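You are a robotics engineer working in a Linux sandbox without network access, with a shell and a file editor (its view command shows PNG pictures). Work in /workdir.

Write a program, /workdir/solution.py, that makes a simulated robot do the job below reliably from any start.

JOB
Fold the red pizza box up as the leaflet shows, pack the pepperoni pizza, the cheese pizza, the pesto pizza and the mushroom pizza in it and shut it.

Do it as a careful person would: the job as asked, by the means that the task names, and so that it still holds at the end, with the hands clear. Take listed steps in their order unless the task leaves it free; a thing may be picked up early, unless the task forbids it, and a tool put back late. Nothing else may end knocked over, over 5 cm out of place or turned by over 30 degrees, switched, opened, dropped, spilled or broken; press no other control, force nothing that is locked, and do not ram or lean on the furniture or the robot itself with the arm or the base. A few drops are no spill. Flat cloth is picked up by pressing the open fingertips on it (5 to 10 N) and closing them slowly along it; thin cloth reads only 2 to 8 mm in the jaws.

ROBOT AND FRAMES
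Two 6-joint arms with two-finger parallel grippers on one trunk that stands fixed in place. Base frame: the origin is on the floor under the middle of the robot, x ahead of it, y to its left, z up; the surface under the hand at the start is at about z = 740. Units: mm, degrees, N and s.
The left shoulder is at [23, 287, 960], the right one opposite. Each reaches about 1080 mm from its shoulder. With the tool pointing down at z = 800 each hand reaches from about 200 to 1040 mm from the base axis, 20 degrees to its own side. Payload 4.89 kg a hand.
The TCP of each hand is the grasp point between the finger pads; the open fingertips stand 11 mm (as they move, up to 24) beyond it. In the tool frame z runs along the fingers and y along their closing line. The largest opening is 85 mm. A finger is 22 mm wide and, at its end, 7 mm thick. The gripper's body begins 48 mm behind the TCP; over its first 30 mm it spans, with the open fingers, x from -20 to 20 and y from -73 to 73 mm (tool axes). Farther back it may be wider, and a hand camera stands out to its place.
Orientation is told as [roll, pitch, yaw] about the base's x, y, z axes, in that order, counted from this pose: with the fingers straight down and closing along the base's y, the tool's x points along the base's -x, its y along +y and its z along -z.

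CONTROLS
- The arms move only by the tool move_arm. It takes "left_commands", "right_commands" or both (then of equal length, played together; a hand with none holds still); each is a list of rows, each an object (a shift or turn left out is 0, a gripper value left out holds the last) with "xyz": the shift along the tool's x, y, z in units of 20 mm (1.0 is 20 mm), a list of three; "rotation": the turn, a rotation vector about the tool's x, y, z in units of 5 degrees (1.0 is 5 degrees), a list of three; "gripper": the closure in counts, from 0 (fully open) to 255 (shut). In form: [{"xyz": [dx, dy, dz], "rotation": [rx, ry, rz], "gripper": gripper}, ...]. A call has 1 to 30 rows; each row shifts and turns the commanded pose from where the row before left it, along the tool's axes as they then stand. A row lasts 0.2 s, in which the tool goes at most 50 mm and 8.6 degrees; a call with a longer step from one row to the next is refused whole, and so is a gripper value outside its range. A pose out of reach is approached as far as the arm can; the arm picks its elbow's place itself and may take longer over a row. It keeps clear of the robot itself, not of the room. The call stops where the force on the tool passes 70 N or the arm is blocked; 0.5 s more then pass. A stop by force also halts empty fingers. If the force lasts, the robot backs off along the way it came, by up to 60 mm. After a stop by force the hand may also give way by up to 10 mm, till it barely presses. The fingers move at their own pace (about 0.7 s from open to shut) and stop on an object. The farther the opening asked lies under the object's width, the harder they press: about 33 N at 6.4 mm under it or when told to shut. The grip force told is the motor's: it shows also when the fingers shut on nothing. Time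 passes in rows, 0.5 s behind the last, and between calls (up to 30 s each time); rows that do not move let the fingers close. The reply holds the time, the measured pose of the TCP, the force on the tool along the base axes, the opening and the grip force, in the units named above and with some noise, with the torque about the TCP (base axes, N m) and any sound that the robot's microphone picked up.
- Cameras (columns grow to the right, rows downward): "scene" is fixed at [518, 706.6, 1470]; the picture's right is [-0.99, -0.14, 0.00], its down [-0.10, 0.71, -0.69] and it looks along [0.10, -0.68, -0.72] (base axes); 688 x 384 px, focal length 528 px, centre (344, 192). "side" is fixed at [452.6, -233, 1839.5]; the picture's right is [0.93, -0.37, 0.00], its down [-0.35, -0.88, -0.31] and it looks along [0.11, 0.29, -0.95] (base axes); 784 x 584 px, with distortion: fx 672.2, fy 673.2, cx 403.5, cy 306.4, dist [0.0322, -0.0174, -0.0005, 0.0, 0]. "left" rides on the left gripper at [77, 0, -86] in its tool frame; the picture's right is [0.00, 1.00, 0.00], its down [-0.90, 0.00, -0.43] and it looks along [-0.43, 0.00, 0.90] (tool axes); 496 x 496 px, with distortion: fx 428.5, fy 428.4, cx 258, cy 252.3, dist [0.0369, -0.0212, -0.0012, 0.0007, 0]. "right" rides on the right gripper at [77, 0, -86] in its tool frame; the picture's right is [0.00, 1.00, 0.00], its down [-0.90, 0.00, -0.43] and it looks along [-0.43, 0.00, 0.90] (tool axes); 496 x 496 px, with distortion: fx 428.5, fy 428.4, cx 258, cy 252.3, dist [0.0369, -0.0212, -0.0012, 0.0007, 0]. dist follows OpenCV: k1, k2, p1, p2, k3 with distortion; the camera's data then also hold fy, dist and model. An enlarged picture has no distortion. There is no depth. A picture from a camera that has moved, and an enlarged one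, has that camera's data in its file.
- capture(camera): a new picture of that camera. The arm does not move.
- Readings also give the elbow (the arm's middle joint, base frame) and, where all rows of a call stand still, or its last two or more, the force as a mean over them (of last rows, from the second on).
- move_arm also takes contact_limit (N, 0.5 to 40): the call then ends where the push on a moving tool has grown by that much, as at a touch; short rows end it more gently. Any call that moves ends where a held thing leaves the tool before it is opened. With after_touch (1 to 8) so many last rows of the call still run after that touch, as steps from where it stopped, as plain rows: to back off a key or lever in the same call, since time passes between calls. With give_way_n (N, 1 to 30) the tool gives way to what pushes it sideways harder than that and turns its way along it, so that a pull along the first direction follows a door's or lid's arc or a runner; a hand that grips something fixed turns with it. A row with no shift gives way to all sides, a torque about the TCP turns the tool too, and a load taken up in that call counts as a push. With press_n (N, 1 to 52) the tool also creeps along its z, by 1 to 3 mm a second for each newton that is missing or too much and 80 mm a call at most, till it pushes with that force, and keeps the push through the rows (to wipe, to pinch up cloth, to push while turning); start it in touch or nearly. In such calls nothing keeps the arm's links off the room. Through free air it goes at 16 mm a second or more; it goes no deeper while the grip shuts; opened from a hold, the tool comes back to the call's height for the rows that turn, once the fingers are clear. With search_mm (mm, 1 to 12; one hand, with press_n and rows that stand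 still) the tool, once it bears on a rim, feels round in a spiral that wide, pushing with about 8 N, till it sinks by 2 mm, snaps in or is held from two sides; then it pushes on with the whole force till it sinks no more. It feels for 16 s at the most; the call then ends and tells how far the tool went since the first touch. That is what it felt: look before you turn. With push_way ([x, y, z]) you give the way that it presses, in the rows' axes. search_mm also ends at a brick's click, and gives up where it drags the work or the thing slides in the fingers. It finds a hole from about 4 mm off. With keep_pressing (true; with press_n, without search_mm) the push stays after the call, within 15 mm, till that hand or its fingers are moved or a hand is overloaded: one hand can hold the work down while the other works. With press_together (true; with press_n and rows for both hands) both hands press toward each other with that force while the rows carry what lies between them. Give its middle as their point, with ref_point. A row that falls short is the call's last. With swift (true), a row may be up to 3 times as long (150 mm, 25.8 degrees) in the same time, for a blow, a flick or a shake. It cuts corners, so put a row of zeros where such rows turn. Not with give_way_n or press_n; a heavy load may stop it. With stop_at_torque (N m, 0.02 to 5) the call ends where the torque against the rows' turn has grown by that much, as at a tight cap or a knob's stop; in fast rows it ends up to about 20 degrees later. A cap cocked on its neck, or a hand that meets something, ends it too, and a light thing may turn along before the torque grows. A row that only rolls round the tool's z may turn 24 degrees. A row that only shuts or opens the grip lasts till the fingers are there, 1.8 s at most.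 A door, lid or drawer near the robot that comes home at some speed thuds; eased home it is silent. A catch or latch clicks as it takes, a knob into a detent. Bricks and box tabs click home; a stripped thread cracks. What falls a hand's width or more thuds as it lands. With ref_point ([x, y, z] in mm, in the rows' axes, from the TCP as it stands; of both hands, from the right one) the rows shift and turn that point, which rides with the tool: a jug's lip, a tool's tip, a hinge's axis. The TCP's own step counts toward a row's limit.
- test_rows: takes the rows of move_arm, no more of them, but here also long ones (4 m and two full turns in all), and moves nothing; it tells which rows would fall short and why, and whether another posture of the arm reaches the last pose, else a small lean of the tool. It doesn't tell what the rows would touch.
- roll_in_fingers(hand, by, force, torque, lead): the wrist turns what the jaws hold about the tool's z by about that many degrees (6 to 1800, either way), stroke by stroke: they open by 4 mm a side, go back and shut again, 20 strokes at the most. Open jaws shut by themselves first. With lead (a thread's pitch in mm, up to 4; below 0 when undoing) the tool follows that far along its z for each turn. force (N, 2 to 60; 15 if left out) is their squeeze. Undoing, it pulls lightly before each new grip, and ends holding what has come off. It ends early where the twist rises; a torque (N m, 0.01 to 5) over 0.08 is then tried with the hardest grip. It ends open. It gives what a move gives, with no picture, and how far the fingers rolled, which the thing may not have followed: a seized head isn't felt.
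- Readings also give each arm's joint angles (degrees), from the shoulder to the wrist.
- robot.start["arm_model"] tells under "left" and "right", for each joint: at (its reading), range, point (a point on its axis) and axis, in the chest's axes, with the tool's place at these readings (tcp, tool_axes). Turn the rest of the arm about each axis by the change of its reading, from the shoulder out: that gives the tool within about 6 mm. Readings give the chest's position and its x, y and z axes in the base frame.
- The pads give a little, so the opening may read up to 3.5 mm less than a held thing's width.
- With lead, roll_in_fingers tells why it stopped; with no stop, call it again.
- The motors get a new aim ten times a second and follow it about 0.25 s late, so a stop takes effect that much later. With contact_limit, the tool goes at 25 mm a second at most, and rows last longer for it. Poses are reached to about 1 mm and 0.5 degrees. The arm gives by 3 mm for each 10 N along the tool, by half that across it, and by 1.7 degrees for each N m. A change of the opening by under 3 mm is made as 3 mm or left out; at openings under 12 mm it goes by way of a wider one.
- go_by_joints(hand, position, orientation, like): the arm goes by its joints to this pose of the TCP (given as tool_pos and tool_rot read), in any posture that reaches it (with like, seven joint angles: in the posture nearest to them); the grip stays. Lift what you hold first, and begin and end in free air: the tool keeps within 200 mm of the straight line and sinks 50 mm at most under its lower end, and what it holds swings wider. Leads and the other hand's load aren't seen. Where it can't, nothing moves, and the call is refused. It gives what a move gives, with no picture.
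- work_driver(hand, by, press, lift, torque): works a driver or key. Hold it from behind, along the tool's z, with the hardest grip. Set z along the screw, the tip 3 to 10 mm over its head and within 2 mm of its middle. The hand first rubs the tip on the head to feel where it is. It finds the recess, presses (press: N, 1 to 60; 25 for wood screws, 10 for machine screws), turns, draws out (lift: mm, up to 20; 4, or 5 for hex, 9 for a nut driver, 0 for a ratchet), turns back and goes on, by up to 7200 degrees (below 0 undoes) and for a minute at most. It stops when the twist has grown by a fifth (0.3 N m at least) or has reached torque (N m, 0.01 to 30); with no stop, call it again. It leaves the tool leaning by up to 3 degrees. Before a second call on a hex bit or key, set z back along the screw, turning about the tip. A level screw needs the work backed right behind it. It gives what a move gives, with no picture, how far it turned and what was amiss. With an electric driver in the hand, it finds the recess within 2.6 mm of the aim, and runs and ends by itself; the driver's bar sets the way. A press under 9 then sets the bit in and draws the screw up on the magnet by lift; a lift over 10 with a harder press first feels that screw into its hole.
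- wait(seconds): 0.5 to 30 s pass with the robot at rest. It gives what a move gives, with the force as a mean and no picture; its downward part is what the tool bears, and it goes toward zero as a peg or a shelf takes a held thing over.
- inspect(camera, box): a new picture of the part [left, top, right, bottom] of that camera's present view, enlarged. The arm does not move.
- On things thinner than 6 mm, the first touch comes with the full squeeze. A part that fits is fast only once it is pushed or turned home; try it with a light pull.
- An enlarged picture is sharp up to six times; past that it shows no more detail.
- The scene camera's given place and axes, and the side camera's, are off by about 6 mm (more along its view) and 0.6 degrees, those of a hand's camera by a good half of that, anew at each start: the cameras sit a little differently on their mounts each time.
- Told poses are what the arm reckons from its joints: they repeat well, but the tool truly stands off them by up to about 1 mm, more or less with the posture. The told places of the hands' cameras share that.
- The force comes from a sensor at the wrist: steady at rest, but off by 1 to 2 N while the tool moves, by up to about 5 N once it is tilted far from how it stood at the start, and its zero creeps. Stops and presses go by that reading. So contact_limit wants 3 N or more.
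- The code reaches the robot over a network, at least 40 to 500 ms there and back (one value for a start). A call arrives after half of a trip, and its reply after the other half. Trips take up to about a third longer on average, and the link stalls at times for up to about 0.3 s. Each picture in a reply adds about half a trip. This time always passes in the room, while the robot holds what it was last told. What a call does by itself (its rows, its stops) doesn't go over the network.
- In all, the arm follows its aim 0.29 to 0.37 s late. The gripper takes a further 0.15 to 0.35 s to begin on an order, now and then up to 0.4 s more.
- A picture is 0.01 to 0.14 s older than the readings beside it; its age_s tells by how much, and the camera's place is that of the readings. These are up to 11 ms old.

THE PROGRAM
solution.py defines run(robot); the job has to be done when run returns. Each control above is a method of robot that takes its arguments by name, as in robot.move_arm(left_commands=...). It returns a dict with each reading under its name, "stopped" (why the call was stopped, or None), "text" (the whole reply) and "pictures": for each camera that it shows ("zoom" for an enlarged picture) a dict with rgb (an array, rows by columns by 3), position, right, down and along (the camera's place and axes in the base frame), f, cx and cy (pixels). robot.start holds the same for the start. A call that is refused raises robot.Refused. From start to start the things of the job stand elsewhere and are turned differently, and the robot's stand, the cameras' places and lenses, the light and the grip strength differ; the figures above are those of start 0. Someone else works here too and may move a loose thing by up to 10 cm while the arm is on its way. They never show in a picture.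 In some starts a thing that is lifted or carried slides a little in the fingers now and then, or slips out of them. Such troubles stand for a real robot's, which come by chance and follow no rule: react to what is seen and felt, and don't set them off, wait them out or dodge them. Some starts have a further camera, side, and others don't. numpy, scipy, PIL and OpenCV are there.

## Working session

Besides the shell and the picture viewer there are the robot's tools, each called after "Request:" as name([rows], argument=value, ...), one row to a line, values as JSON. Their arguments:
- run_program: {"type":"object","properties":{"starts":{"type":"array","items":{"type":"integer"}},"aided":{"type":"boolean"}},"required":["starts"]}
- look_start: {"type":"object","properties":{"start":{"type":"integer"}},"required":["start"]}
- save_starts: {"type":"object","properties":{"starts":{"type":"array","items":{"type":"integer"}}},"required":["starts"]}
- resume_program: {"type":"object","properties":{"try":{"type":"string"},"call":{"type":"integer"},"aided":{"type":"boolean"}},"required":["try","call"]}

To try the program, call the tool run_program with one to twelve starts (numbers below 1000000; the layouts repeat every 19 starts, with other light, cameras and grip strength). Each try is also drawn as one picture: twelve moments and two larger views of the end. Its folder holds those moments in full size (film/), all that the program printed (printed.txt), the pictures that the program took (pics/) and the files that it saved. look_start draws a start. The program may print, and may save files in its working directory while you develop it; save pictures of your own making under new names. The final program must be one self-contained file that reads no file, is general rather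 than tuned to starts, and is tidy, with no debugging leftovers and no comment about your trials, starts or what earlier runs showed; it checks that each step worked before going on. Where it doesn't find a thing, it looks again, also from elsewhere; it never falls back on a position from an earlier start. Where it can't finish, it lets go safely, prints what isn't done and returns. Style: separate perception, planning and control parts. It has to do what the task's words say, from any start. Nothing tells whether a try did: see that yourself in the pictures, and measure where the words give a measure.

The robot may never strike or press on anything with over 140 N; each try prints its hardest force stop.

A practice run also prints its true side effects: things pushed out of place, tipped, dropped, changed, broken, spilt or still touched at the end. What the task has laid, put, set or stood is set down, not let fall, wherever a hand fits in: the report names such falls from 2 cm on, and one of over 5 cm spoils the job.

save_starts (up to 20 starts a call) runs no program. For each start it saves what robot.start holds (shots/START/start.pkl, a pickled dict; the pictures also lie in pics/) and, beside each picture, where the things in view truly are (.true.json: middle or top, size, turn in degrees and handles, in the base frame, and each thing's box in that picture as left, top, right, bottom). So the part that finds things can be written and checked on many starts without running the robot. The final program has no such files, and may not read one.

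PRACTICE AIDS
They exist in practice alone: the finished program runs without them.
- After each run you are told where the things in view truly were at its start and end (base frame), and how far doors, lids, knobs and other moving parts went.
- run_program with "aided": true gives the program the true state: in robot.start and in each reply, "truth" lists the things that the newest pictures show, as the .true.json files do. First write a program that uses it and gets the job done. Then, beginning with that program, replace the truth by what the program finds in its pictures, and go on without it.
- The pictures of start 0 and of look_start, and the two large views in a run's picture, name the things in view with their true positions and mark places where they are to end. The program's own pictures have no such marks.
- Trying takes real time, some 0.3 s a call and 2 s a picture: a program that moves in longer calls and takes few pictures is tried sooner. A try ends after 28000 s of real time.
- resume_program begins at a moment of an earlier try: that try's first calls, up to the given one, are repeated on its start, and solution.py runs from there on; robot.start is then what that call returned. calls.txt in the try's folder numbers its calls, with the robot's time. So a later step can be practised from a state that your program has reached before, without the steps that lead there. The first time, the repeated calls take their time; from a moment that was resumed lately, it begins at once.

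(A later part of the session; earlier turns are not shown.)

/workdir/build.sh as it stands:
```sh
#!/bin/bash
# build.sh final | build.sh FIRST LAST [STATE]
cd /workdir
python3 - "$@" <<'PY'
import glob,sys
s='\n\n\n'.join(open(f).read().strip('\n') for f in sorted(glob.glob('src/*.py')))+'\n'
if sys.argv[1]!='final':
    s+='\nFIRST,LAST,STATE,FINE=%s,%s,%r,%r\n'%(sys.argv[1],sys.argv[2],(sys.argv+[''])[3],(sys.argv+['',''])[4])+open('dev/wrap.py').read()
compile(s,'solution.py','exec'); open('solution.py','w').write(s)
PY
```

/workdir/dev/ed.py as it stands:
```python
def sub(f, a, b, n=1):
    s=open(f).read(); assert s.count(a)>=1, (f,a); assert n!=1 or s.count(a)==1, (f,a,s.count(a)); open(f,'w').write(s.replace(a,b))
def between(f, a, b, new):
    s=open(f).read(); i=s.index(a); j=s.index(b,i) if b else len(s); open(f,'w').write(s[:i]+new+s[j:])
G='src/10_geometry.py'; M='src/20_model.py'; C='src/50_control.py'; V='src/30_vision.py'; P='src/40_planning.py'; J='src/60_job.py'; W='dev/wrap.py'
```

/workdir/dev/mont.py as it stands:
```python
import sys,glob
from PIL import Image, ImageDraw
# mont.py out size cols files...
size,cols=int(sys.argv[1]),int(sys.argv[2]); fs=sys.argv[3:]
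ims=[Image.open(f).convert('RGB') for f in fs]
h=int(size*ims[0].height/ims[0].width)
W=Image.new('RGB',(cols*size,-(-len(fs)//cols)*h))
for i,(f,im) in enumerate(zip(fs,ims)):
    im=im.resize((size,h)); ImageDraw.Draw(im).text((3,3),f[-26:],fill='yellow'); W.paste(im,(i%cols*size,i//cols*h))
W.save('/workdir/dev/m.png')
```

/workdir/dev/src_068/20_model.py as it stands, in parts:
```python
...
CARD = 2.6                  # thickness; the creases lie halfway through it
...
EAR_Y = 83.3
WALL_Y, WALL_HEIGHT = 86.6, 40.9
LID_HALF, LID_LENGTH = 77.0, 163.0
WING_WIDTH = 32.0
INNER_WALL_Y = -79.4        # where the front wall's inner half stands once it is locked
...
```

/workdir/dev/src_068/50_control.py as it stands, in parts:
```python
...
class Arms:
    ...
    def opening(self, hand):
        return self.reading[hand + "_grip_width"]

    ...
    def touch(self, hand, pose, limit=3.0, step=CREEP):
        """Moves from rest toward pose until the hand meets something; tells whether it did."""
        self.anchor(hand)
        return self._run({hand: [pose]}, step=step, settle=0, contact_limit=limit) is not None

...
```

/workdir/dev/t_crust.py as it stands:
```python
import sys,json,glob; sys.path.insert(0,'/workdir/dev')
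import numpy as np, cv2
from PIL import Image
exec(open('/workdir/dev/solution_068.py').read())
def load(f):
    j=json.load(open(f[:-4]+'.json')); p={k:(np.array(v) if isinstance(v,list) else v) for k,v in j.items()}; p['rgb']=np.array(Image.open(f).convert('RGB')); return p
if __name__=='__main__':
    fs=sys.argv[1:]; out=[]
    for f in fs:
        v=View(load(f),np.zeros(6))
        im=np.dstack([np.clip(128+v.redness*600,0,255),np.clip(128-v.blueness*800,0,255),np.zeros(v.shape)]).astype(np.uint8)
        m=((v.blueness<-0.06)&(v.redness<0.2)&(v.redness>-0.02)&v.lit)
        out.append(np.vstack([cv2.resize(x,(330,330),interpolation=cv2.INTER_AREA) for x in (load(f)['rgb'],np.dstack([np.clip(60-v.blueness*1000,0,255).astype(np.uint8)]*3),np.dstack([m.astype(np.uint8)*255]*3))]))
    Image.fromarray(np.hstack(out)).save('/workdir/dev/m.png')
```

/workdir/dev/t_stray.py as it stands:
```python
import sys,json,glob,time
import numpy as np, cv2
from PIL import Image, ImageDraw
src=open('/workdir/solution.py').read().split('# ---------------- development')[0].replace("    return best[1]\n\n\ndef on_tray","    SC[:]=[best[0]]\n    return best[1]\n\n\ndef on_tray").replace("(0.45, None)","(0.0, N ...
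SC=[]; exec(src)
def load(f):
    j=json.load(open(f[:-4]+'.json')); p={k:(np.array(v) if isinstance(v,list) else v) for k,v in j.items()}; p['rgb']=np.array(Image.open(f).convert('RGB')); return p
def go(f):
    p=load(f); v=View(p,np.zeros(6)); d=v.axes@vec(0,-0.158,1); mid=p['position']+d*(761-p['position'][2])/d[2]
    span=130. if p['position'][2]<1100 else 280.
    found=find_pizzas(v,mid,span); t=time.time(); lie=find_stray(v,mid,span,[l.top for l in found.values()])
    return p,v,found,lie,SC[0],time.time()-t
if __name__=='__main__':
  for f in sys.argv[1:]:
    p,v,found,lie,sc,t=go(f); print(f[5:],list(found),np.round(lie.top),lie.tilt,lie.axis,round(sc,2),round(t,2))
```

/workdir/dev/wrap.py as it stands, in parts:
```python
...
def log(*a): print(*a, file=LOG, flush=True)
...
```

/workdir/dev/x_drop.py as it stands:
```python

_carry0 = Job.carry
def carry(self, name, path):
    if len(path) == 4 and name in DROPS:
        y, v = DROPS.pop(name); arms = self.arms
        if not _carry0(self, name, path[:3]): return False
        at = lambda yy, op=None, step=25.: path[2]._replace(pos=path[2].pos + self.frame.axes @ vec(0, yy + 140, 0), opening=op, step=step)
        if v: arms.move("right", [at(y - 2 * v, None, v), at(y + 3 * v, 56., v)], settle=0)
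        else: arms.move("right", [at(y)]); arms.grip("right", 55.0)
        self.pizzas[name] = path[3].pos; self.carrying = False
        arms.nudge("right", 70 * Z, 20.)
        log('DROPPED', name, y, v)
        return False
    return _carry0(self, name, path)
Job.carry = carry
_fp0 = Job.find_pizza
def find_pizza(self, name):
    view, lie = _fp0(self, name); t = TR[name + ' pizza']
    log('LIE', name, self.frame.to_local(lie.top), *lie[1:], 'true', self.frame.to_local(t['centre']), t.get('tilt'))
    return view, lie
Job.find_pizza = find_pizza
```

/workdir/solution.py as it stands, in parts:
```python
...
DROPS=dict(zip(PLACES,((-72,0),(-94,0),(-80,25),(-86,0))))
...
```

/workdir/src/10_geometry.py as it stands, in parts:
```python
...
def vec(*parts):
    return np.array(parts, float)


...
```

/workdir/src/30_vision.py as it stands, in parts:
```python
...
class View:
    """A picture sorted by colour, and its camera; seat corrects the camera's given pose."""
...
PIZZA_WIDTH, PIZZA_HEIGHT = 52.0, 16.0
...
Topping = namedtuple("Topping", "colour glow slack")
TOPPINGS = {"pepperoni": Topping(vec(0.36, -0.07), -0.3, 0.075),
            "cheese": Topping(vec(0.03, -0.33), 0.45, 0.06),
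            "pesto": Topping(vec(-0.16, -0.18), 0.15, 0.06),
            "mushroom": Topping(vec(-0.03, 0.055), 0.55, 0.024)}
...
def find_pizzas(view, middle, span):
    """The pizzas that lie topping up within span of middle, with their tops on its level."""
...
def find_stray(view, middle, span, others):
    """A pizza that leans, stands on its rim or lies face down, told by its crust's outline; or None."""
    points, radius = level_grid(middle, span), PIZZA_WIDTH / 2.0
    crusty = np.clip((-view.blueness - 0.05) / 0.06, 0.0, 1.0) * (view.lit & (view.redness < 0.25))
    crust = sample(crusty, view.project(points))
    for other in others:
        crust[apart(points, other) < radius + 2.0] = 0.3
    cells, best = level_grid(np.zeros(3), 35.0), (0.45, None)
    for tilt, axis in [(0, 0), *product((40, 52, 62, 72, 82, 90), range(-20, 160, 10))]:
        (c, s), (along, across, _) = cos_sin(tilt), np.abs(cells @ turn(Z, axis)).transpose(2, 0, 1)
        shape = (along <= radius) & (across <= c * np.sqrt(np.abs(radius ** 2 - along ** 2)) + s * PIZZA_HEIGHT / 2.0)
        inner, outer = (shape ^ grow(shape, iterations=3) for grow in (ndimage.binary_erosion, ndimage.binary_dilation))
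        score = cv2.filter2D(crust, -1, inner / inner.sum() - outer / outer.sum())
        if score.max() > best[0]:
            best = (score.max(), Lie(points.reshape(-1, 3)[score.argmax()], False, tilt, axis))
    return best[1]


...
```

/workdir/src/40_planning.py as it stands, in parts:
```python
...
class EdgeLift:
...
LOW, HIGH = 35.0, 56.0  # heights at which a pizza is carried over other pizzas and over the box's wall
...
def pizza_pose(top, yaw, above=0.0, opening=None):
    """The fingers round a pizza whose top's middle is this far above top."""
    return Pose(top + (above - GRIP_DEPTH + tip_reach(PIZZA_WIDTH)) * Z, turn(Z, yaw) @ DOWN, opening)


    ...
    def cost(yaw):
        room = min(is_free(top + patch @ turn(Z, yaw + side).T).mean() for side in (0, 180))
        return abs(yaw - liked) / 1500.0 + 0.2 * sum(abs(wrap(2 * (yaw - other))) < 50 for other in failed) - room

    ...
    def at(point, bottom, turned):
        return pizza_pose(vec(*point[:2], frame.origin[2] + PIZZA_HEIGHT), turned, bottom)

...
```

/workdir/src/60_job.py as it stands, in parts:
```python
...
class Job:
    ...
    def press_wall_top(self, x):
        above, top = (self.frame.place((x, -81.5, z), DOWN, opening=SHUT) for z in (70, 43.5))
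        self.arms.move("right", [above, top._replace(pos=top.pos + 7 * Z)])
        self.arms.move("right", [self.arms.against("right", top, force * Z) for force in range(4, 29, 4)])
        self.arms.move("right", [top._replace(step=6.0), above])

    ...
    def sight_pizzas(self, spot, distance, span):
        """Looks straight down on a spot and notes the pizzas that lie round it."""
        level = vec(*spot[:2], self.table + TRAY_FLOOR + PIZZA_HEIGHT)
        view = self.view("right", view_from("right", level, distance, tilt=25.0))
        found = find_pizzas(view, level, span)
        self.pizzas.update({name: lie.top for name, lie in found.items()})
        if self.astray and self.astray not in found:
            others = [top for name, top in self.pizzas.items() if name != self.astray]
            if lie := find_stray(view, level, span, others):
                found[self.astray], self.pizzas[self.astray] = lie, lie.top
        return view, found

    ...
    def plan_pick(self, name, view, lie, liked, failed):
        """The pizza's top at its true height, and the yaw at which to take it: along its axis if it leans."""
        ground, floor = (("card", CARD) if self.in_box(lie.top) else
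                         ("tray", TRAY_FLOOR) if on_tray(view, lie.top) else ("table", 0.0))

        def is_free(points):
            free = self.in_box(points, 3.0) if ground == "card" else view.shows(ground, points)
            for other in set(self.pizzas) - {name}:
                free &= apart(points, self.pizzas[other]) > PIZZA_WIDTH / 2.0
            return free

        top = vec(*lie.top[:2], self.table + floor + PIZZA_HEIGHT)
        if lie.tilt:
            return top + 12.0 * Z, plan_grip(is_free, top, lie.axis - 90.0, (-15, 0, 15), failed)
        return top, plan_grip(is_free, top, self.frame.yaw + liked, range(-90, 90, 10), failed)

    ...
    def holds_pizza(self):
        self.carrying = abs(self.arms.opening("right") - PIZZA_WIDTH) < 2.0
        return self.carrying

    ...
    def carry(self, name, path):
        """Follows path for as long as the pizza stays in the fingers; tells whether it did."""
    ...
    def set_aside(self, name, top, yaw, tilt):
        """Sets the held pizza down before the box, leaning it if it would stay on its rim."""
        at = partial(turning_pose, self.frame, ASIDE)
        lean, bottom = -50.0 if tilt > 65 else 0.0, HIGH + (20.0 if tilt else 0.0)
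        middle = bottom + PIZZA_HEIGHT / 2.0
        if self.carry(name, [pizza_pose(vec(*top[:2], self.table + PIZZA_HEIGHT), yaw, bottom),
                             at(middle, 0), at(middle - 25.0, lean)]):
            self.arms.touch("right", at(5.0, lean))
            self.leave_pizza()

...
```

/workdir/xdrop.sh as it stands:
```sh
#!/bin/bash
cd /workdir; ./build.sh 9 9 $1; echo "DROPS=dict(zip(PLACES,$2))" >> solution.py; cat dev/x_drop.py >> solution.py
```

```bash
cd /workdir && python3 dev/mont.py 330 4 runs/070_start18/pics/{484,486,488,490,492,494,496,498}_right.png; cat > dev/t_cost.py <<'E'
import sys; sys.argv,fs=sys.argv[:1],sys.argv[1:]
exec(open('/workdir/dev/t_stray.py').read().split("if __name__")[0].replace('SC=[]; exec(src)','SC=[]; CO={}; exec(src.replace("        if cost[best] < topping.slack:","        CO[name]=(round(float(cost[best]),3),[round(float(x[best]),3) for x in (no_crust,glow)],np.round(inside[best],2).tolist())\\n        if cost[best] < topping.slack:"))'))
for f in fs:
    p=load(f); v=View(p,np.zeros(6)); d=v.axes@vec(0,-0.158,1); mid=p['position']+d*(761-p['position'][2])/d[2]
    found=find_pizzas(v,mid,130. if p['position'][2]<1100 else 280.); print(f[5:],list(found),CO)
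E
./build.sh final; python3 dev/t_cost.py runs/070_start18/pics/{486,490,492,494}_right.png
```

```text
070_start18/pics/486_right.png ['pepperoni'] {'pepperoni': (0.023, [0.006, -0.232], [0.33000001311302185, -0.009999999776482582]), 'cheese': (0.068, [0.007, 0.497], [0.029999999329447746, -0.20999999344348907]), 'pesto': (0.157, [0.007, 0.497], [0.029999999329447746, -0.20999999344348907]), 'mushroom': (0.043, [0.033, 0.501], [-0.009999999776482582, 0.009999999776482582])}
070_start18/pics/490_right.png ['pepperoni', 'cheese', 'mushroom'] {'pepperoni': (0.016, [0.007, -0.234], [0.3400000035762787, -0.029999999329447746]), 'cheese': (0.038, [0.004, 0.439], [0.03999999910593033, -0.25]), 'pesto': (0.171, [0.004, 0.439], [0.03999999910593033, -0.25]), 'mushroom': (0.01, [0.005, 0.405], [-0.009999999776482582, 0.03999999910593033])}
070_start18/pics/492_right.png ['pepperoni', 'cheese'] {'pepperoni': (0.011, [0.003, -0.3], [0.3400000035762787, -0.029999999329447746]), 'cheese': (0.054, [0.004, 0.462], [0.029999999329447746, -0.2199999988079071]), 'pesto': (0.153, [0.004, 0.462], [0.029999999329447746, -0.2199999988079071]), 'mushroom': (0.04, [0.036, 0.532], [-0.019999999552965164, 0.029999999329447746])}
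070_start18/pics/494_right.png ['pepperoni', 'cheese'] {'pepperoni': (0.011, [0.004, -0.293], [0.3499999940395355, -0.029999999329447746]), 'cheese': (0.043, [0.003, 0.432], [0.03999999910593033, -0.23999999463558197]), 'pesto': (0.165, [0.003, 0.432], [0.03999999910593033, -0.23999999463558197]), 'mushroom': (0.037, [0.026, 0.349], [-0.009999999776482582, 0.019999999552965164])}
```

View /workdir/dev/m.png

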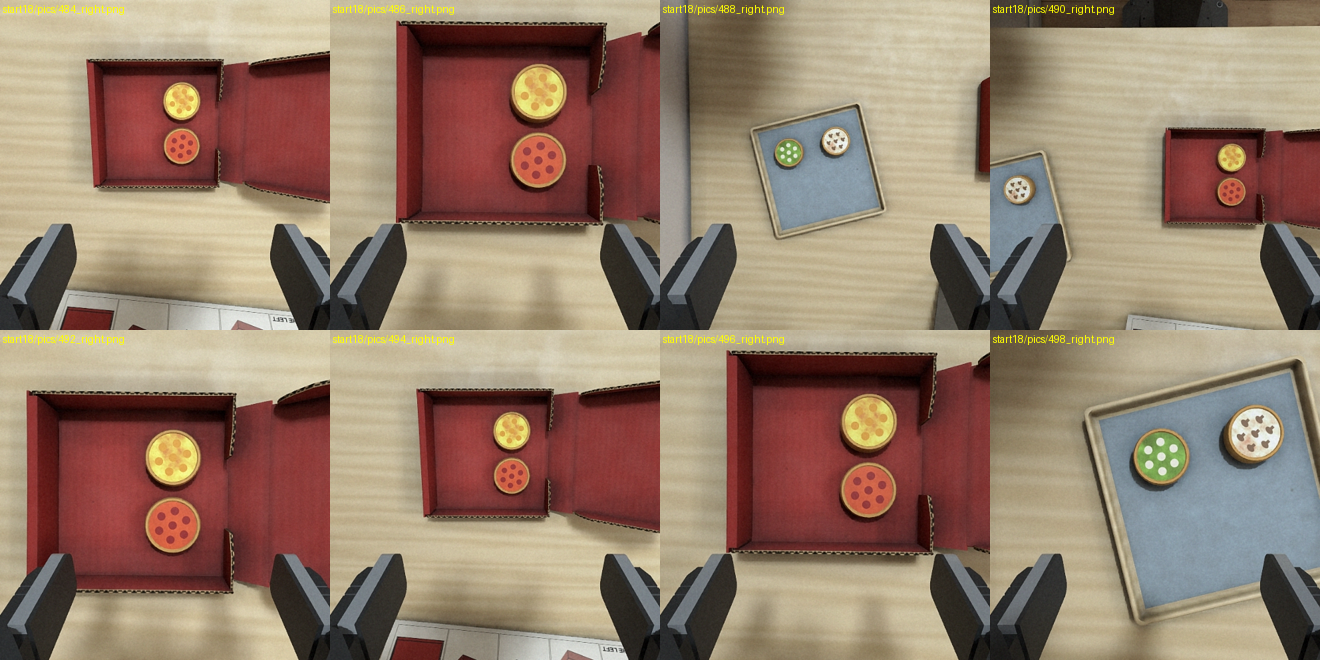

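```bash
cd /workdir && cat > dev/t_hist.py <<'E'
import sys,os,glob,pickle
from multiprocessing import Pool
sys.argv=sys.argv[:1]
exec(open('/workdir/dev/t_stray.py').read().split("if __name__")[0].replace('SC=[]; exec(src)','SC=[]; CO={}; exec(src.replace("        if cost[best] < topping.slack:","        CO[name]=(float(cost[best]),float(no_crust[best]),float(glow[best]),*inside[best],*points[best][:2])\\n        if cost[best] < topping.slack:"))'))
def one(f):
    p=load(f); v=View(p,np.zeros(6)); d=v.axes@vec(0,-0.158,1); mid=p['position']+d*(761-p['position'][2])/d[2]
    if abs(d[2]/np.linalg.norm(d))<0.997: return None
    near=p['position'][2]<1100
    find_pizzas(v,mid,130. if near else 280.); return f,near,dict(CO)
F=[]
for d in sorted(glob.glob('runs/06[1-9]_*')+glob.glob('runs/07*_*')):
    if not os.path.isdir(d+'/pics'): continue
    fs=sorted((f for f in os.listdir(d+'/pics') if f.endswith('.png')),key=lambda f:int(f.split('_')[0])); k=[]
    for f in reversed(fs):
        if 'right' in f: k.append(d+'/pics/'+f)
        else: break
    if len(k)>10: F+=k
R=[r for r in Pool(8).map(one,F) if r]; pickle.dump(R,open('/workdir/dev/hist.pkl','wb')); print(len(R))
bins=[0,.005,.01,.015,.02,.025,.03,.04,.05,.06,.07,.08,.09,.1,.12,.15,.2,9]; print(bins)
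for n in TOPPINGS:
    for near in (True,False):
        c=np.array([r[2][n] for r in R if r[1]==near]); print(n,near,np.histogram(c[:,0],bins)[0].tolist())
    c=np.array([r[2][n] for r in R if r[2][n][0]<TOPPINGS[n].slack*1.15]); print('   pct',np.round(np.percentile(c[:,1:5],[1,10,50,90,99],axis=0).T,3).tolist())
E
python3 dev/t_hist.py
```

```text
278
[0, 0.005, 0.01, 0.015, 0.02, 0.025, 0.03, 0.04, 0.05, 0.06, 0.07, 0.08, 0.09, 0.1, 0.12, 0.15, 0.2, 9]Traceback (most recent call last):
  File "/workdir/dev/t_hist.py", line 22, in <module>
    c=np.array([r[2][n] for r in R if r[1]==near]); print(n,near,np.histogram(c[:,0],bins)[0].tolist())
                                                                              ~^^^^^
IndexError: too many indices for array: array is 1-dimensional, but 2 were indexed
```

```bash
cd /workdir && sed -i 's/if abs(d\[2\]\/np.linalg.norm(d))<0.997: return None/if abs(v.axes[2,2])<0.998: return None/' dev/t_hist.py && python3 dev/t_hist.py
```

```text
354
[0, 0.005, 0.01, 0.015, 0.02, 0.025, 0.03, 0.04, 0.05, 0.06, 0.07, 0.08, 0.09, 0.1, 0.12, 0.15, 0.2, 9]
pepperoni True [1, 23, 49, 36, 40, 17, 15, 2, 2, 2, 2, 1, 0, 1, 1, 13, 104]
pepperoni False [0, 6, 9, 8, 4, 1, 2, 0, 0, 1, 0, 0, 0, 5, 5, 2, 2]
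   pct [[0.002, 0.003, 0.005, 0.012, 0.032], [-0.423, -0.366, -0.294, -0.159, -0.006], [0.308, 0.326, 0.346, 0.375, 0.411], [-0.096, -0.049, -0.02, -0.003, 0.009]]
cheese True [0, 6, 22, 37, 35, 27, 26, 12, 10, 11, 1, 0, 0, 1, 5, 6, 110]
cheese False [0, 7, 15, 2, 6, 4, 1, 0, 1, 0, 0, 0, 0, 1, 1, 1, 6]
   pct [[0.003, 0.004, 0.006, 0.013, 0.028], [0.352, 0.386, 0.45, 0.592, 0.806], [0.021, 0.035, 0.046, 0.055, 0.071], [-0.379, -0.33, -0.278, -0.249, -0.211]]
pesto True [0, 4, 91, 45, 10, 7, 10, 8, 3, 1, 1, 1, 1, 5, 2, 17, 103]
pesto False [0, 2, 13, 10, 8, 4, 0, 1, 0, 0, 1, 0, 0, 0, 0, 1, 5]
   pct [[0.002, 0.002, 0.004, 0.013, 0.028], [0.08, 0.116, 0.18, 0.311, 0.517], [-0.157, -0.153, -0.145, -0.135, -0.127], [-0.198, -0.175, -0.143, -0.117, -0.097]]
mushroom True [71, 70, 19, 6, 2, 4, 36, 101, 0, 0, 0, 0, 0, 0, 0, 0, 0]
mushroom False [0, 31, 6, 1, 0, 2, 5, 0, 0, 0, 0, 0, 0, 0, 0, 0, 0]
   pct [[0.001, 0.001, 0.003, 0.008, 0.014], [0.371, 0.446, 0.52, 0.635, 0.724], [-0.03, -0.026, -0.02, -0.013, -0.008], [0.024, 0.032, 0.047, 0.056, 0.062]]
```

```bash
cd /workdir && for b in "0.04, -0.3" "0.045, -0.28"; do sed -i "s/\"cheese\": Topping(vec([^)]*)/\"cheese\": Topping(vec($b)/" solution.py; python3 dev/t_hist.py | grep -E "^cheese"; python3 - <<'E'
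import pickle,numpy as np
R=pickle.load(open('/workdir/dev/hist.pkl','rb'))
print([(r[0][5:].replace('/pics/',' ')[:-10],round(r[2]['cheese'][0],3),round(float(r[2]['cheese'][4]),2)) for r in sorted(R,key=lambda r:r[2]['cheese'][0]) if 0.043<r[2]['cheese'][0]<0.1])
E
done; ./build.sh final
```

```text
cheese True [0, 24, 65, 47, 11, 10, 13, 14, 3, 0, 0, 0, 0, 10, 1, 1, 110]
cheese False [0, 12, 12, 6, 2, 0, 2, 1, 0, 0, 1, 0, 0, 0, 1, 3, 5]
[('070_start18 561', 0.043, -0.21), ('068_start216 349', 0.044, -0.38), ('070_start18 486', 0.044, -0.21), ('066_start9 447', 0.044, -0.29), ('070_start18 545', 0.045, -0.21), ('066_start9 393', 0.047, -0.28), ('068_start213 348', 0.049, -0.37), ('066_start9 449', 0.051, -0.26), ('066_start9 427', 0.055, -0.26), ('067_start130 408', 0.057, -0.23), ('068_start211 361', 0.071, -0.42)]
cheese True [0, 36, 75, 27, 18, 9, 14, 5, 3, 0, 1, 7, 1, 1, 2, 3, 107]
cheese False [0, 10, 11, 2, 6, 2, 1, 2, 1, 0, 0, 1, 0, 0, 0, 8, 1]
[('066_start9 447', 0.043, -0.29), ('066_start9 393', 0.045, -0.28), ('066_start9 449', 0.046, -0.26), ('068_start213 323', 0.047, -0.38), ('061_start8 355', 0.047, -0.37), ('068_start211 326', 0.047, -0.38), ('067_start130 408', 0.049, -0.23), ('066_start9 427', 0.051, -0.26), ('068_start211 350', 0.056, -0.39), ('068_start216 349', 0.057, -0.38), ('068_start213 348', 0.06, -0.37), ('070_start18 361', 0.079, -0.15), ('070_start18 582', 0.08, -0.15), ('070_start18 565', 0.08, -0.15), ('070_start18 441', 0.08, -0.15), ('069_start18 339', 0.083, -0.15), ('070_start18 424', 0.083, -0.14), ('070_start18 422', 0.087, -0.14), ('068_start211 361', 0.089, -0.42), ('070_start18 344', 0.09, -0.14), ('070_start18 342', 0.092, -0.14)]
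```

```bash
cd /workdir && PYTHONPATH=dev python3 - <<'E'
from ed import *
sub(V,'Topping(vec(0.03, -0.33), 0.45, 0.06)','Topping(vec(0.04, -0.30), 0.45, 0.075)')
sub('dev/x_drop.py',"if len(path) == 4 and name in DROPS:\n        y, v = DROPS.pop(name)","if len(path) == 4 and DROPS[name]:\n        y, v = DROPS[name].pop(0)")
E
cat > xl.sh <<'E'
#!/bin/bash
cd /workdir; d=$(ls -d runs/[0-9]*_start* | tail -1); echo $d; grep -E "LIE|DROP|left the|70 N|reach" $d/log.txt | sed -E 's/ +/ /g; s/ 21\. *\]/]/; s/True 0 0/up/; s/stopped in row//; s/; the commanded.*//' | cut -c1-110; cat $d/printed.txt
E
chmod +x xl.sh; ./xdrop.sh 066_start10 "([(-60,0),(-70,25)],[(-77,0),(-60,25)],[(-65,0),(-82,0)],[(-104,0),(-68,10)])"
```

```text
(no output)
```

Request:
resume_program(try="066_start10", call=268, aided=true)

```text
start 10: the program ran to its end; ended at 1969 s after 459 calls; force stops 0; side effects: none; picture: runs/071_start10/film.png
truly, at the start (base frame, mm): red pizza box middle [591.0, 55.0, 741.0], turned -1.0 degrees; pepperoni pizza middle [610.0, -235.0, 753.0], turned -55.0 degrees; red pizza box inside top [591.0, 57.0, 743.0], turned -1.0 degrees; cheese pizza middle [661.0, -306.0, 753.0], turned -15.0 degrees; pesto pizza middle [681.0, -184.0, 753.0], turned 25.0 degrees; mushroom pizza middle [732.0, -255.0, 753.0], turned 65.0 degrees; red pizza box left side middle [489.0, 56.0, 741.0], turned to 0.0 degrees (shut 90.0, open 0.0); red pizza box back wall middle [593.0, 162.0, 741.0], turned to -0.0 degrees (shut 90.0, open 0.0); red pizza box left back ear middle [491.0, 163.0, 741.0], turned to 0.0 degrees (shut 90.0, open 0.0); red pizza box right side middle [694.0, 54.0, 741.0], turned to 0.0 degrees (shut 90.0, open 0.0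); red pizza box front wall middle [590.0, -52.0, 741.0], turned to -0.0 degrees (shut 90.0, open 0.0); red pizza box left front ear middle [488.0, -52.0, 741.0], turned to -0.0 degrees (shut 90.0, open 0.0); red pizza box right back ear middle [695.0, 161.0, 741.0], turned to 0.0 degrees (shut 90.0, open 0.0); red pizza box wall top middle [590.0, -76.0, 741.0], turned to -0.0 degrees (shut 90.0, open 0.0); red pizza box lid middle [594.0, 264.0, 741.0], turned to 0.0 degrees (shut 90.0, open 0.0); red pizza box left lid wing middle [501.0, 268.0, 741.0], turned to 0.0 degrees (shut 90.0, open 0.0)
truly, at the end (base frame, mm): 
truly, parts that move: red pizza box left side turns from 90 (shut) to 0 (open) degrees: 0 at the start, 0 to 146.7 on the way, 89 at the end; red pizza box back wall turns from 90 (shut) to 0 (open) degrees: -0 at the start, -0 to 90.6 on the way, 40.4 at the end; red pizza box left back ear turns from 90 (shut) to 0 (open) degrees: 0 at the start, -28.7 to 150.7 on the way, 89.5 at the end; red pizza box right side turns from 90 (shut) to 0 (open) degrees: 0 at the start, 0 to 146.2 on the way, 89 at the end; red pizza box front wall turns from 90 (shut) to 0 (open) degrees: -0 at the start, -0 to 90.7 on the way, 89.3 at the end; red pizza box left front ear turns from 90 (shut) to 0 (open) degrees: -0 at the start, -28.8 to 147.7 on the way, 89.5 at the end; red pizza box right back ear turns from 90 (shut) to 0 (open) degrees: 0 at the start, -27.9 to 148.9 on the way, 88.3 at the end; red pizza box wall top turns from 90 (shut) to 0 (open) degrees: -0 at the start, -0 to 98.1 on the way, 90.5 at the end
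Not done: packing the pizzas; the cheese pizza could not be packed.
```

```bash
cd /workdir && ./xl.sh
```

```text
runs/071_start10
LIE pepperoni [ 42.1 -327.2] up true [ 41.4 -328. 13. ] 0
DROPPED pepperoni -60 0
LIE pepperoni [ 28.8 -57.1] False 52 10 true [ 30.7 -56.9 28. ] 51
LIE pepperoni [ 2.2 -162.9] up true [ 0.5 -164.6 8. ] 0
DROPPED pepperoni -70 25
LIE pepperoni [ 28.5 -113.1] False 90 0 true [ 29.2 -113.8 26. ] 90
LIE pepperoni [ 32.5 -112.1] False 90 0 true [ 32.3 -113.8 26. ] 90
LIE pepperoni [ 7. -166.4] False 40 0 true [ 3.1 -166.8 8. ] 180
LIE pepperoni [ 9.5 -167.2] False 0 0 true [ 6.6 -167.6 8. ] 180
LIE pepperoni [ 3.5 -147.4] False 40 0 true [ 0.2 -148. 8. ] 180
LIE pepperoni [ 6. -147.3] False 40 0 true [ 2.7 -147.9 8. ] 180
LIE pepperoni [ 7.1 -148.3] False 0 0 true [ 3.8 -147.9 8. ] 180
LIE pepperoni [ 8.5 -147.8] up true [ 7.1 -148.8 8. ] 0
LIE cheese [ 92.6 -398.4] up true [ 91.9 -399.2 13. ] 0
DROPPED cheese -77 0
LIE cheese [-33.3 -66.9] False 82 0 true [-32. -67.8 29. ] 90
LIE cheese [ 1.6 -165.1] up true [ 0.2 -165.8 8. ] 0
DROPPED cheese -60 25
LIE cheese [ -28.5 -130.9] False 40 0 true [ -32.5 -131.8 8. ] 180
LIE cheese [ -26.5 -131.9] False 0 0 true [ -29.5 -131.9 8. ] 180
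LIE cheese [ 4.1 -146.6] False 40 0 true [ 0.5 -147.6 8. ] 180
LIE cheese [ 5.3 -146.4] False 40 0 true [ 3.7 -147.4 8. ] 180
LIE cheese [ 7.9 -146.5] False 40 0 true [ 4.3 -147.5 8. ] 180
LIE cheese [ 10.9 -147.8] False 40 0 true [ 7.3 -147.8 8. ] 180
LIE cheese [ 13.2 -146.4] False 0 0 true [ 10.6 -147.4 8. ] 180
LIE cheese [ 4. -147.2] False 40 0 true [ 0.6 -147.6 8. ] 180
LIE cheese [ 7. -146.2] False 40 0 true [ 3.6 -146.5 8. ] 180
LIE cheese [ 9.9 -147.1] False 40 0 true [ 6.5 -147.5 8. ] 180
LIE cheese [ 12. -146.4] False 0 0 true [ 9.6 -146.7 8. ] 180
LIE cheese [ 3.9 -146.8] False 40 -10 true [ 0.5 -146.4 8. ] 180
LIE cheese [ 5.9 -146.7] False 40 0 true [ 3.5 -147.4 8. ] 180
LIE cheese [ 7.7 -145.7] False 40 0 true [ 4.2 -146.3 8. ] 180
LIE cheese [ 9.9 -146.] False 40 0 true [ 6.4 -146.6 8. ] 180
LIE cheese [ 12. -145.9] False 0 0 true [ 8.6 -145.5 8. ] 180
LIE cheese [ 4. -147.] False 40 0 true [ 0.5 -147.4 8. ] 180
LIE cheese [ 5.9 -148.] False 40 0 true [ 2.4 -147.4 8. ] 180
Not done: packing the pizzas; the cheese pizza could not be packed.
```

```bash
cd /workdir && f=$(ls runs/071_start10/pics/*_right.png | sort -t/ -k4 -n | tail -7 | head -4); echo $f; python3 dev/t_crust.py $f; python3 dev/t_stray.py $f
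```

```text
runs/071_start10/pics/757_right.png runs/071_start10/pics/769_right.png runs/071_start10/pics/771_right.png runs/071_start10/pics/773_right.png
071_start10/pics/757_right.png [] [576. -52. 761.] 40 0 0.81 0.37
071_start10/pics/769_right.png ['pepperoni'] [565. -48. 761.] 40 90 0.76 1.41
071_start10/pics/771_right.png ['pepperoni'] [566. -40. 761.] 62 0 0.5 0.35
071_start10/pics/773_right.png [] [567. -54. 761.] 40 0 0.78 0.36
```

View /workdir/dev/m.png

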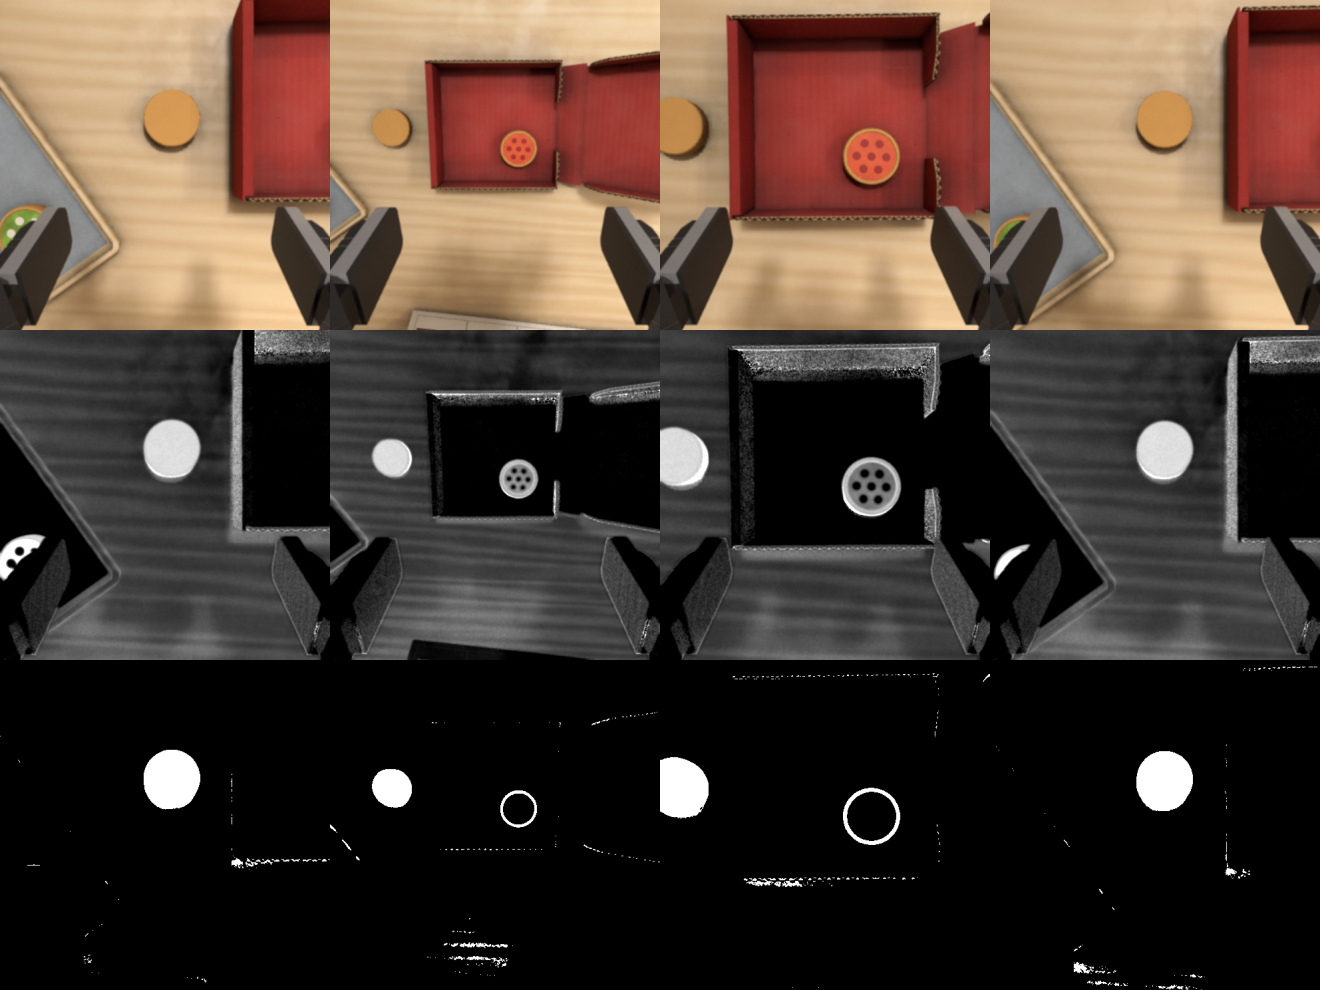

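```bash
cd /workdir && grep -A9 "LIE pepperoni \[  28.5" runs/071_start10/log.txt | cut -c1-140; PYTHONPATH=dev python3 - <<'E'
from ed import *
sub(V,'(40, 52, 62, 72, 82, 90)','(50, 60, 70, 80, 90)')
sub(J,'top + 12.0 * Z, plan_grip','top + 5.0 * Z, plan_grip')
between(J,'        lean, bottom = -50.0','            self.arms.touch("right", at(5.0','''        lean = -50.0 if tilt > 65 else 0.0
        if self.carry(name, [pizza_pose(vec(*top[:2], self.table + PIZZA_HEIGHT), yaw, HIGH + 5.0),
                             at(HIGH + 13.0, 0), at(35.0, lean)]):
''')
E
./build.sh final;  python3 dev/t_stray.py $(ls runs/071_start10/pics/*_right.png | sort -t/ -k4 -n | tail -19 | awk 'NR%3==1')  runs/068_start211/pics/348_right.png;  ./xdrop.sh 066_start10 "([(-60,0),(-70,25)],[(-77,0),(-45,25)],[(-65,0),(-82,0)],[(-104,0),(-68,10)])"
```

```text
LIE pepperoni [  28.5 -113.1   21. ] False 90 0 true [  29.2 -113.8   26. ] 90
   328 pick r [  29.6 -112.5   34. ] [ 0.4 -0.1  0.2] 68.5 0.0  pep [  0.9  -1.3 -32. ] box [-1.1 -0.1] -0.1
   329 touch r [  29.9 -113.1   11.3] [ 0.1 -0.2  0.2] 68.5 0.0  pep [ 0.6 -0.7 -9.3] box [-1.1 -0.1] -0.1
   330 pick r [  29.8 -113.1   11.4] [ 0.  -0.5  0.5] 56.2 0.1  pep [ 1.7 -0.7 -9.4] box [-1.1 -0.1] -0.1
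   331 pick r [  29.8 -113.1   11.5] [-0.  -0.5  0.7] 54.0 22.4  pep [ 0.7 -0.7 -9.5] box [-1.1 -0.1] -0.1
   332 leave_pizza r [  29.8 -113.1   11.5] [-0.  -0.5  0.5] 68.5 0.1  box [-1.1 -0.1] -0.1
   333 leave_pizza r [  30.1 -113.    81. ] [ 0.  -0.3  0.4] 68.5 0.1  box [-1.1 -0.1] -0.1
 FIT look err [ 1.  -0.2] 0.3  sp [0.1 0.1 0.1] [117] 
LIE pepperoni [  32.5 -112.1   21. ] False 90 0 true [  32.3 -113.8   26. ] 90
   340 pick r [  34.2 -112.3   33.8] [ 0.1 -0.3  0.1] 68.5 0.0  pep [ -0.8  -1.5 -31.8] box [-1. -0.] -0.1
071_start10/pics/708_right.png [] [567. -53. 761.] 0 0 0.75 0.35
071_start10/pics/720_right.png [] [570. -53. 761.] 0 0 0.77 0.37
071_start10/pics/732_right.png [] [572. -52. 761.] 0 0 0.76 0.34
071_start10/pics/745_right.png [] [573. -53. 761.] 0 0 0.77 0.32
071_start10/pics/757_right.png [] [576. -52. 761.] 0 0 0.8 0.32
071_start10/pics/773_right.png [] [567. -53. 761.] 0 0 0.74 0.31
071_start10/pics/786_right.png [] [570. -54. 761.] 0 0 0.76 0.31
068_start211/pics/348_right.png [] [621. -19. 761.] 50 0 0.74 0.31
```

Request:
resume_program(try="066_start10", call=268, aided=true)

```text
start 10: the program ran to its end; ended at 1608 s after 332 calls; force stops 0; side effects: none; picture: runs/072_start10/film.png
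truly, at the start (base frame, mm): red pizza box middle [591.0, 55.0, 741.0], turned -1.0 degrees; pepperoni pizza middle [610.0, -235.0, 753.0], turned -55.0 degrees; red pizza box inside top [591.0, 57.0, 743.0], turned -1.0 degrees; cheese pizza middle [661.0, -306.0, 753.0], turned -15.0 degrees; pesto pizza middle [681.0, -184.0, 753.0], turned 25.0 degrees; mushroom pizza middle [732.0, -255.0, 753.0], turned 65.0 degrees; red pizza box left side middle [489.0, 56.0, 741.0], turned to 0.0 degrees (shut 90.0, open 0.0); red pizza box back wall middle [593.0, 162.0, 741.0], turned to -0.0 degrees (shut 90.0, open 0.0); red pizza box left back ear middle [491.0, 163.0, 741.0], turned to 0.0 degrees (shut 90.0, open 0.0); red pizza box right side middle [694.0, 54.0, 741.0], turned to 0.0 degrees (shut 90.0, open 0.0); red pizza box front wall middle [590.0, -52.0, 741.0], turned to -0.0 degrees (shut 90.0, open 0.0); red pizza box left front ear middle [488.0, -52.0, 741.0], turned to -0.0 degrees (shut 90.0, open 0.0); red pizza box right back ear middle [695.0, 161.0, 741.0], turned to 0.0 degrees (shut 90.0, open 0.0); red pizza box wall top middle [590.0, -76.0, 741.0], turned to -0.0 degrees (shut 90.0, open 0.0); red pizza box lid middle [594.0, 264.0, 741.0], turned to 0.0 degrees (shut 90.0, open 0.0); red pizza box left lid wing middle [501.0, 268.0, 741.0], turned to 0.0 degrees (shut 90.0, open 0.0)
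truly, at the end (base frame, mm): red pizza box middle [566.0, 94.0, 741.0], turned 0.0 degrees; pepperoni pizza middle [597.0, 126.0, 751.0], turned 47.0 degrees; red pizza box inside top [566.0, 96.0, 743.0], turned 0.0 degrees; cheese pizza middle [535.0, 127.0, 751.0], turned 82.0 degrees; pesto pizza middle [597.0, 11.0, 792.0], turned 43.0 degrees; mushroom pizza middle [732.0, -255.0, 753.0], turned 65.0 degrees; red pizza box lid flap middle [566.0, 336.0, 888.0], turned to 56.5 degrees (shut 90.0, open 0.0); red pizza box left lid wing middle [489.0, 267.0, 834.0], turned to 89.6 degrees (shut 90.0, open 0.0); red pizza box lid middle [566.0, 275.0, 820.0], turned to -0.4 degrees (shut 90.0, open 0.0); red pizza box right lid wing middle [643.0, 267.0, 834.0], turned to 91.6 degrees (shut 90.0, open 0.0); red pizza box left back ear middle [507.0, 178.0, 762.0], turned to 89.5 degrees (shut 90.0, open 0.0); red pizza box left side middle [484.0, 94.0, 762.0], turned to 89.0 degrees (shut 90.0, open 0.0); red pizza box back wall middle [566.0, 197.0, 755.0], turned to 40.1 degrees (shut 90.0, open 0.0); red pizza box wall top middle [566.0, 11.0, 783.0], turned to 90.5 degrees (shut 90.0, open 0.0); red pizza box left front ear middle [510.0, 11.0, 762.0], turned to 89.5 degrees (shut 90.0, open 0.0); red pizza box right back ear middle [624.0, 178.0, 762.0], turned to 88.3 degrees (shut 90.0, open 0.0)
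truly, parts that move: red pizza box left side turns from 90 (shut) to 0 (open) degrees: 0 at the start, 0 to 89 on the way, 89 at the end; red pizza box back wall turns from 90 (shut) to 0 (open) degrees: -0 at the start, -0 to 40.6 on the way, 40.1 at the end; red pizza box left back ear turns from 90 (shut) to 0 (open) degrees: 0 at the start, 0 to 89.5 on the way, 89.5 at the end; red pizza box right side turns from 90 (shut) to 0 (open) degrees: 0 at the start, 0 to 89 on the way, 89 at the end; red pizza box front wall turns from 90 (shut) to 0 (open) degrees: -0 at the start, -0 to 89.3 on the way, 89.3 at the end; red pizza box left front ear turns from 90 (shut) to 0 (open) degrees: -0 at the start, -0 to 89.5 on the way, 89.5 at the end; red pizza box right back ear turns from 90 (shut) to 0 (open) degrees: 0 at the start, 0 to 88.3 on the way, 88.3 at the end; red pizza box wall top turns from 90 (shut) to 0 (open) degrees: -0 at the start, -0 to 90.5 on the way, 90.5 at the end
Not done: packing the pizzas; the pesto pizza is not to be seen.
```

```bash
cd /workdir && ./xl.sh
```

```text
runs/072_start10
LIE pepperoni [ 42.1 -326.2] up true [ 41.3 -328. 13. ] 0
DROPPED pepperoni -60 0
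LIE pepperoni [ 29.8 -58.1] False 50 10 true [ 30.9 -57.7 28. ] 51
LIE pepperoni [ 2.5 -164.1] up true [ 1.1 -164.7 8. ] 0
DROPPED pepperoni -70 25
LIE pepperoni [ 28.5 -119.1] False 90 0 true [ 29.4 -119.9 26. ] 90
LIE pepperoni [ 27.5 -119.1] False 90 0 true [ 27.2 -119.9 26. ] 90
LIE pepperoni [ 7.2 -170.1] False 0 0 true [ 0.3 -160.6 23. ] 139
LIE pepperoni [ 4.4 -147.] False 0 0 true [ 1.4 -147. 8. ] 180
LIE pepperoni [ 6.1 -145.3] up true [ 4.1 -146.6 8. ] 0
LIE cheese [ 93.3 -398.3] up true [ 92.4 -399.1 13. ] 0
DROPPED cheese -77 0
LIE cheese [-34.3 -66.9] False 90 0 true [-32.4 -67.7 29. ] 90
LIE cheese [ 3.7 -170.3] up true [ 1.9 -170.9 8. ] 0
DROPPED cheese -45 25
LIE cheese [ -27.7 -131.] False 0 0 true [ -31.8 -131.7 8. ] 180
LIE cheese [ 3.3 -148.9] False 0 0 true [ 0.4 -148.7 8. ] 180
LIE cheese [ 4.9 -148.8] up true [ 3. -148.9 8. ] 0
LIE pesto [ 114.5 -278.2] up true [ 113.4 -278.9 13. ] 0
DROPPED pesto -65 0
LIE pesto [ 29.9 -61.] False 50 0 true [ 30.3 -60.5 29. ] 56
LIE pesto [ -0.1 -169.] up true [ -0.9 -169.5 8. ] 0
DROPPED pesto -82 0
Not done: packing the pizzas; the pesto pizza is not to be seen.
```

```bash
cd /workdir && PYTHONPATH=dev python3 - <<'E'
from ed import *
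sub(J,'''            if lie := find_stray(view, level, span, others):
''','''            perch = vec(*spot[:2], self.table + WALL_TOP + PIZZA_HEIGHT)
            if lie := find_stray(view, level, span, others) or find_pizzas(view, perch, span).get(self.astray):
''')
sub(J,'''        top = vec(*lie.top[:2], self.table + floor + PIZZA_HEIGHT)
''','''        perched = lie.top[2] > self.table + WALL_TOP
        top = lie.top if perched else vec(*lie.top[:2], self.table + floor + PIZZA_HEIGHT)
''')
sub(M,"WALL_Y, WALL_HEIGHT = 86.6, 40.9\n","WALL_Y, WALL_HEIGHT = 86.6, 40.9\nWALL_TOP = WALL_HEIGHT + CARD\n")
sub(J,"for z in (70, 43.5))","for z in (70, WALL_TOP))")
sub(J,"abs(self.arms.opening(\"right\") - PIZZA_WIDTH) < 2.0","-2.0 < self.arms.opening(\"right\") - PIZZA_WIDTH < 3.5")
E
./xdrop.sh 066_start17 "([(-82,0),(-55,25)],[(-35,25),(-74,0)],[(-40,25),(-70,0)],[(-50,25),(-62,10)])"
```

```text
(no output)
```

Request:
resume_program(try="066_start17", call=275, aided=true)

```text
start 17: the program ran to its end; ended at 1735 s after 455 calls; force stops 0; side effects: none; picture: runs/073_start17/film.png
truly, at the start (base frame, mm): red pizza box middle [720.0, -18.0, 741.0], turned 30.0 degrees; pepperoni pizza middle [760.0, -446.0, 753.0], turned 85.0 degrees; red pizza box inside top [719.0, -16.0, 743.0], turned 30.0 degrees; cheese pizza middle [767.0, -358.0, 753.0], turned 125.0 degrees; pesto pizza middle [672.0, -438.0, 753.0], turned 165.0 degrees; mushroom pizza middle [679.0, -351.0, 753.0], turned -155.0 degrees; red pizza box left back ear middle [578.0, 22.0, 741.0], turned to 0.0 degrees (shut 90.0, open 0.0); red pizza box left lid wing middle [533.0, 118.0, 741.0], turned to 0.0 degrees (shut 90.0, open 0.0); red pizza box back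 wall middle [666.0, 74.0, 741.0], turned to -0.0 degrees (shut 90.0, open 0.0); red pizza box left side middle [632.0, -70.0, 741.0], turned to 0.0 degrees (shut 90.0, open 0.0); red pizza box lid middle [614.0, 162.0, 741.0], turned to 0.0 degrees (shut 90.0, open 0.0); red pizza box right back ear middle [754.0, 126.0, 741.0], turned to 0.0 degrees (shut 90.0, open 0.0); red pizza box lid flap middle [565.0, 246.0, 741.0], turned to 0.0 degrees (shut 90.0, open 0.0); red pizza box right lid wing middle [693.0, 212.0, 741.0], turned to 0.0 degrees (shut 90.0, open 0.0); red pizza box left front ear middle [688.0, -163.0, 741.0], turned to -0.0 degrees (shut 90.0, open 0.0); red pizza box right side middle [808.0, 34.0, 741.0], turned to 0.0 degrees (shut 90.0, open 0.0)
truly, at the end (base frame, mm): red pizza box middle [590.0, 34.0, 741.0], turned -1.0 degrees; pepperoni pizza middle [621.0, 66.0, 751.0], turned 170.0 degrees; red pizza box inside top [590.0, 35.0, 743.0], turned -1.0 degrees; cheese pizza middle [559.0, 66.0, 751.0], turned -84.0 degrees; pesto pizza middle [620.0, 3.0, 751.0], turned -171.0 degrees; mushroom pizza middle [559.0, 5.0, 751.0], turned -154.0 degrees; red pizza box wall top middle [589.0, -50.0, 782.0], turned to 92.7 degrees (shut 90.0, open 0.0); red pizza box right side middle [672.0, 33.0, 762.0], turned to 89.5 degrees (shut 90.0, open 0.0); red pizza box right lid wing middle [670.0, 208.0, 832.0], turned to 86.8 degrees (shut 90.0, open 0.0); red pizza box right front ear middle [645.0, -50.0, 762.0], turned to 89.5 degrees (shut 90.0, open 0.0); red pizza box inner wall middle [589.0, -46.0, 762.0], turned to 86.3 degrees (shut 90.0, open 0.0); red pizza box front wall middle [589.0, -53.0, 762.0], turned to 89.3 degrees (shut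 90.0, open 0.0); red pizza box right back ear middle [649.0, 116.0, 762.0], turned to 89.6 degrees (shut 90.0, open 0.0); red pizza box lid flap middle [593.0, 279.0, 885.0], turned to 56.1 degrees (shut 90.0, open 0.0); red pizza box lid middle [592.0, 216.0, 818.0], turned to -0.8 degrees (shut 90.0, open 0.0); red pizza box left front ear middle [533.0, -49.0, 762.0], turned to 89.5 degrees (shut 90.0, open 0.0)
truly, parts that move: red pizza box left back ear turns from 90 (shut) to 0 (open) degrees: 0 at the start, -37.7 to 148.5 on the way, 87.7 at the end; red pizza box left lid wing turns from 90 (shut) to 0 (open) degrees: 0 at the start, -0.2 to 156.6 on the way, 93.4 at the end; red pizza box back wall turns from 90 (shut) to 0 (open) degrees: -0 at the start, -0 to 90.6 on the way, 39.1 at the end; red pizza box left side turns from 90 (shut) to 0 (open) degrees: 0 at the start, 0 to 148.7 on the way, 89.5 at the end; red pizza box lid turns from 90 (shut) to 0 (open) degrees: 0 at the start, -3.3 to 11.9 on the way, -0.8 at the end; red pizza box right back ear turns from 90 (shut) to 0 (open) degrees: 0 at the start, -20.3 to 151.4 on the way, 89.6 at the end; red pizza box lid flap turns from 90 (shut) to 0 (open) degrees: 0 at the start, -1.2 to 99.8 on the way, 56.1 at the end; red pizza box right lid wing turns from 90 (shut) to 0 (open) degrees: 0 at the start, 0 to 154.7 on the way, 86.8 at the end
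The box is folded, packed and shut.
```

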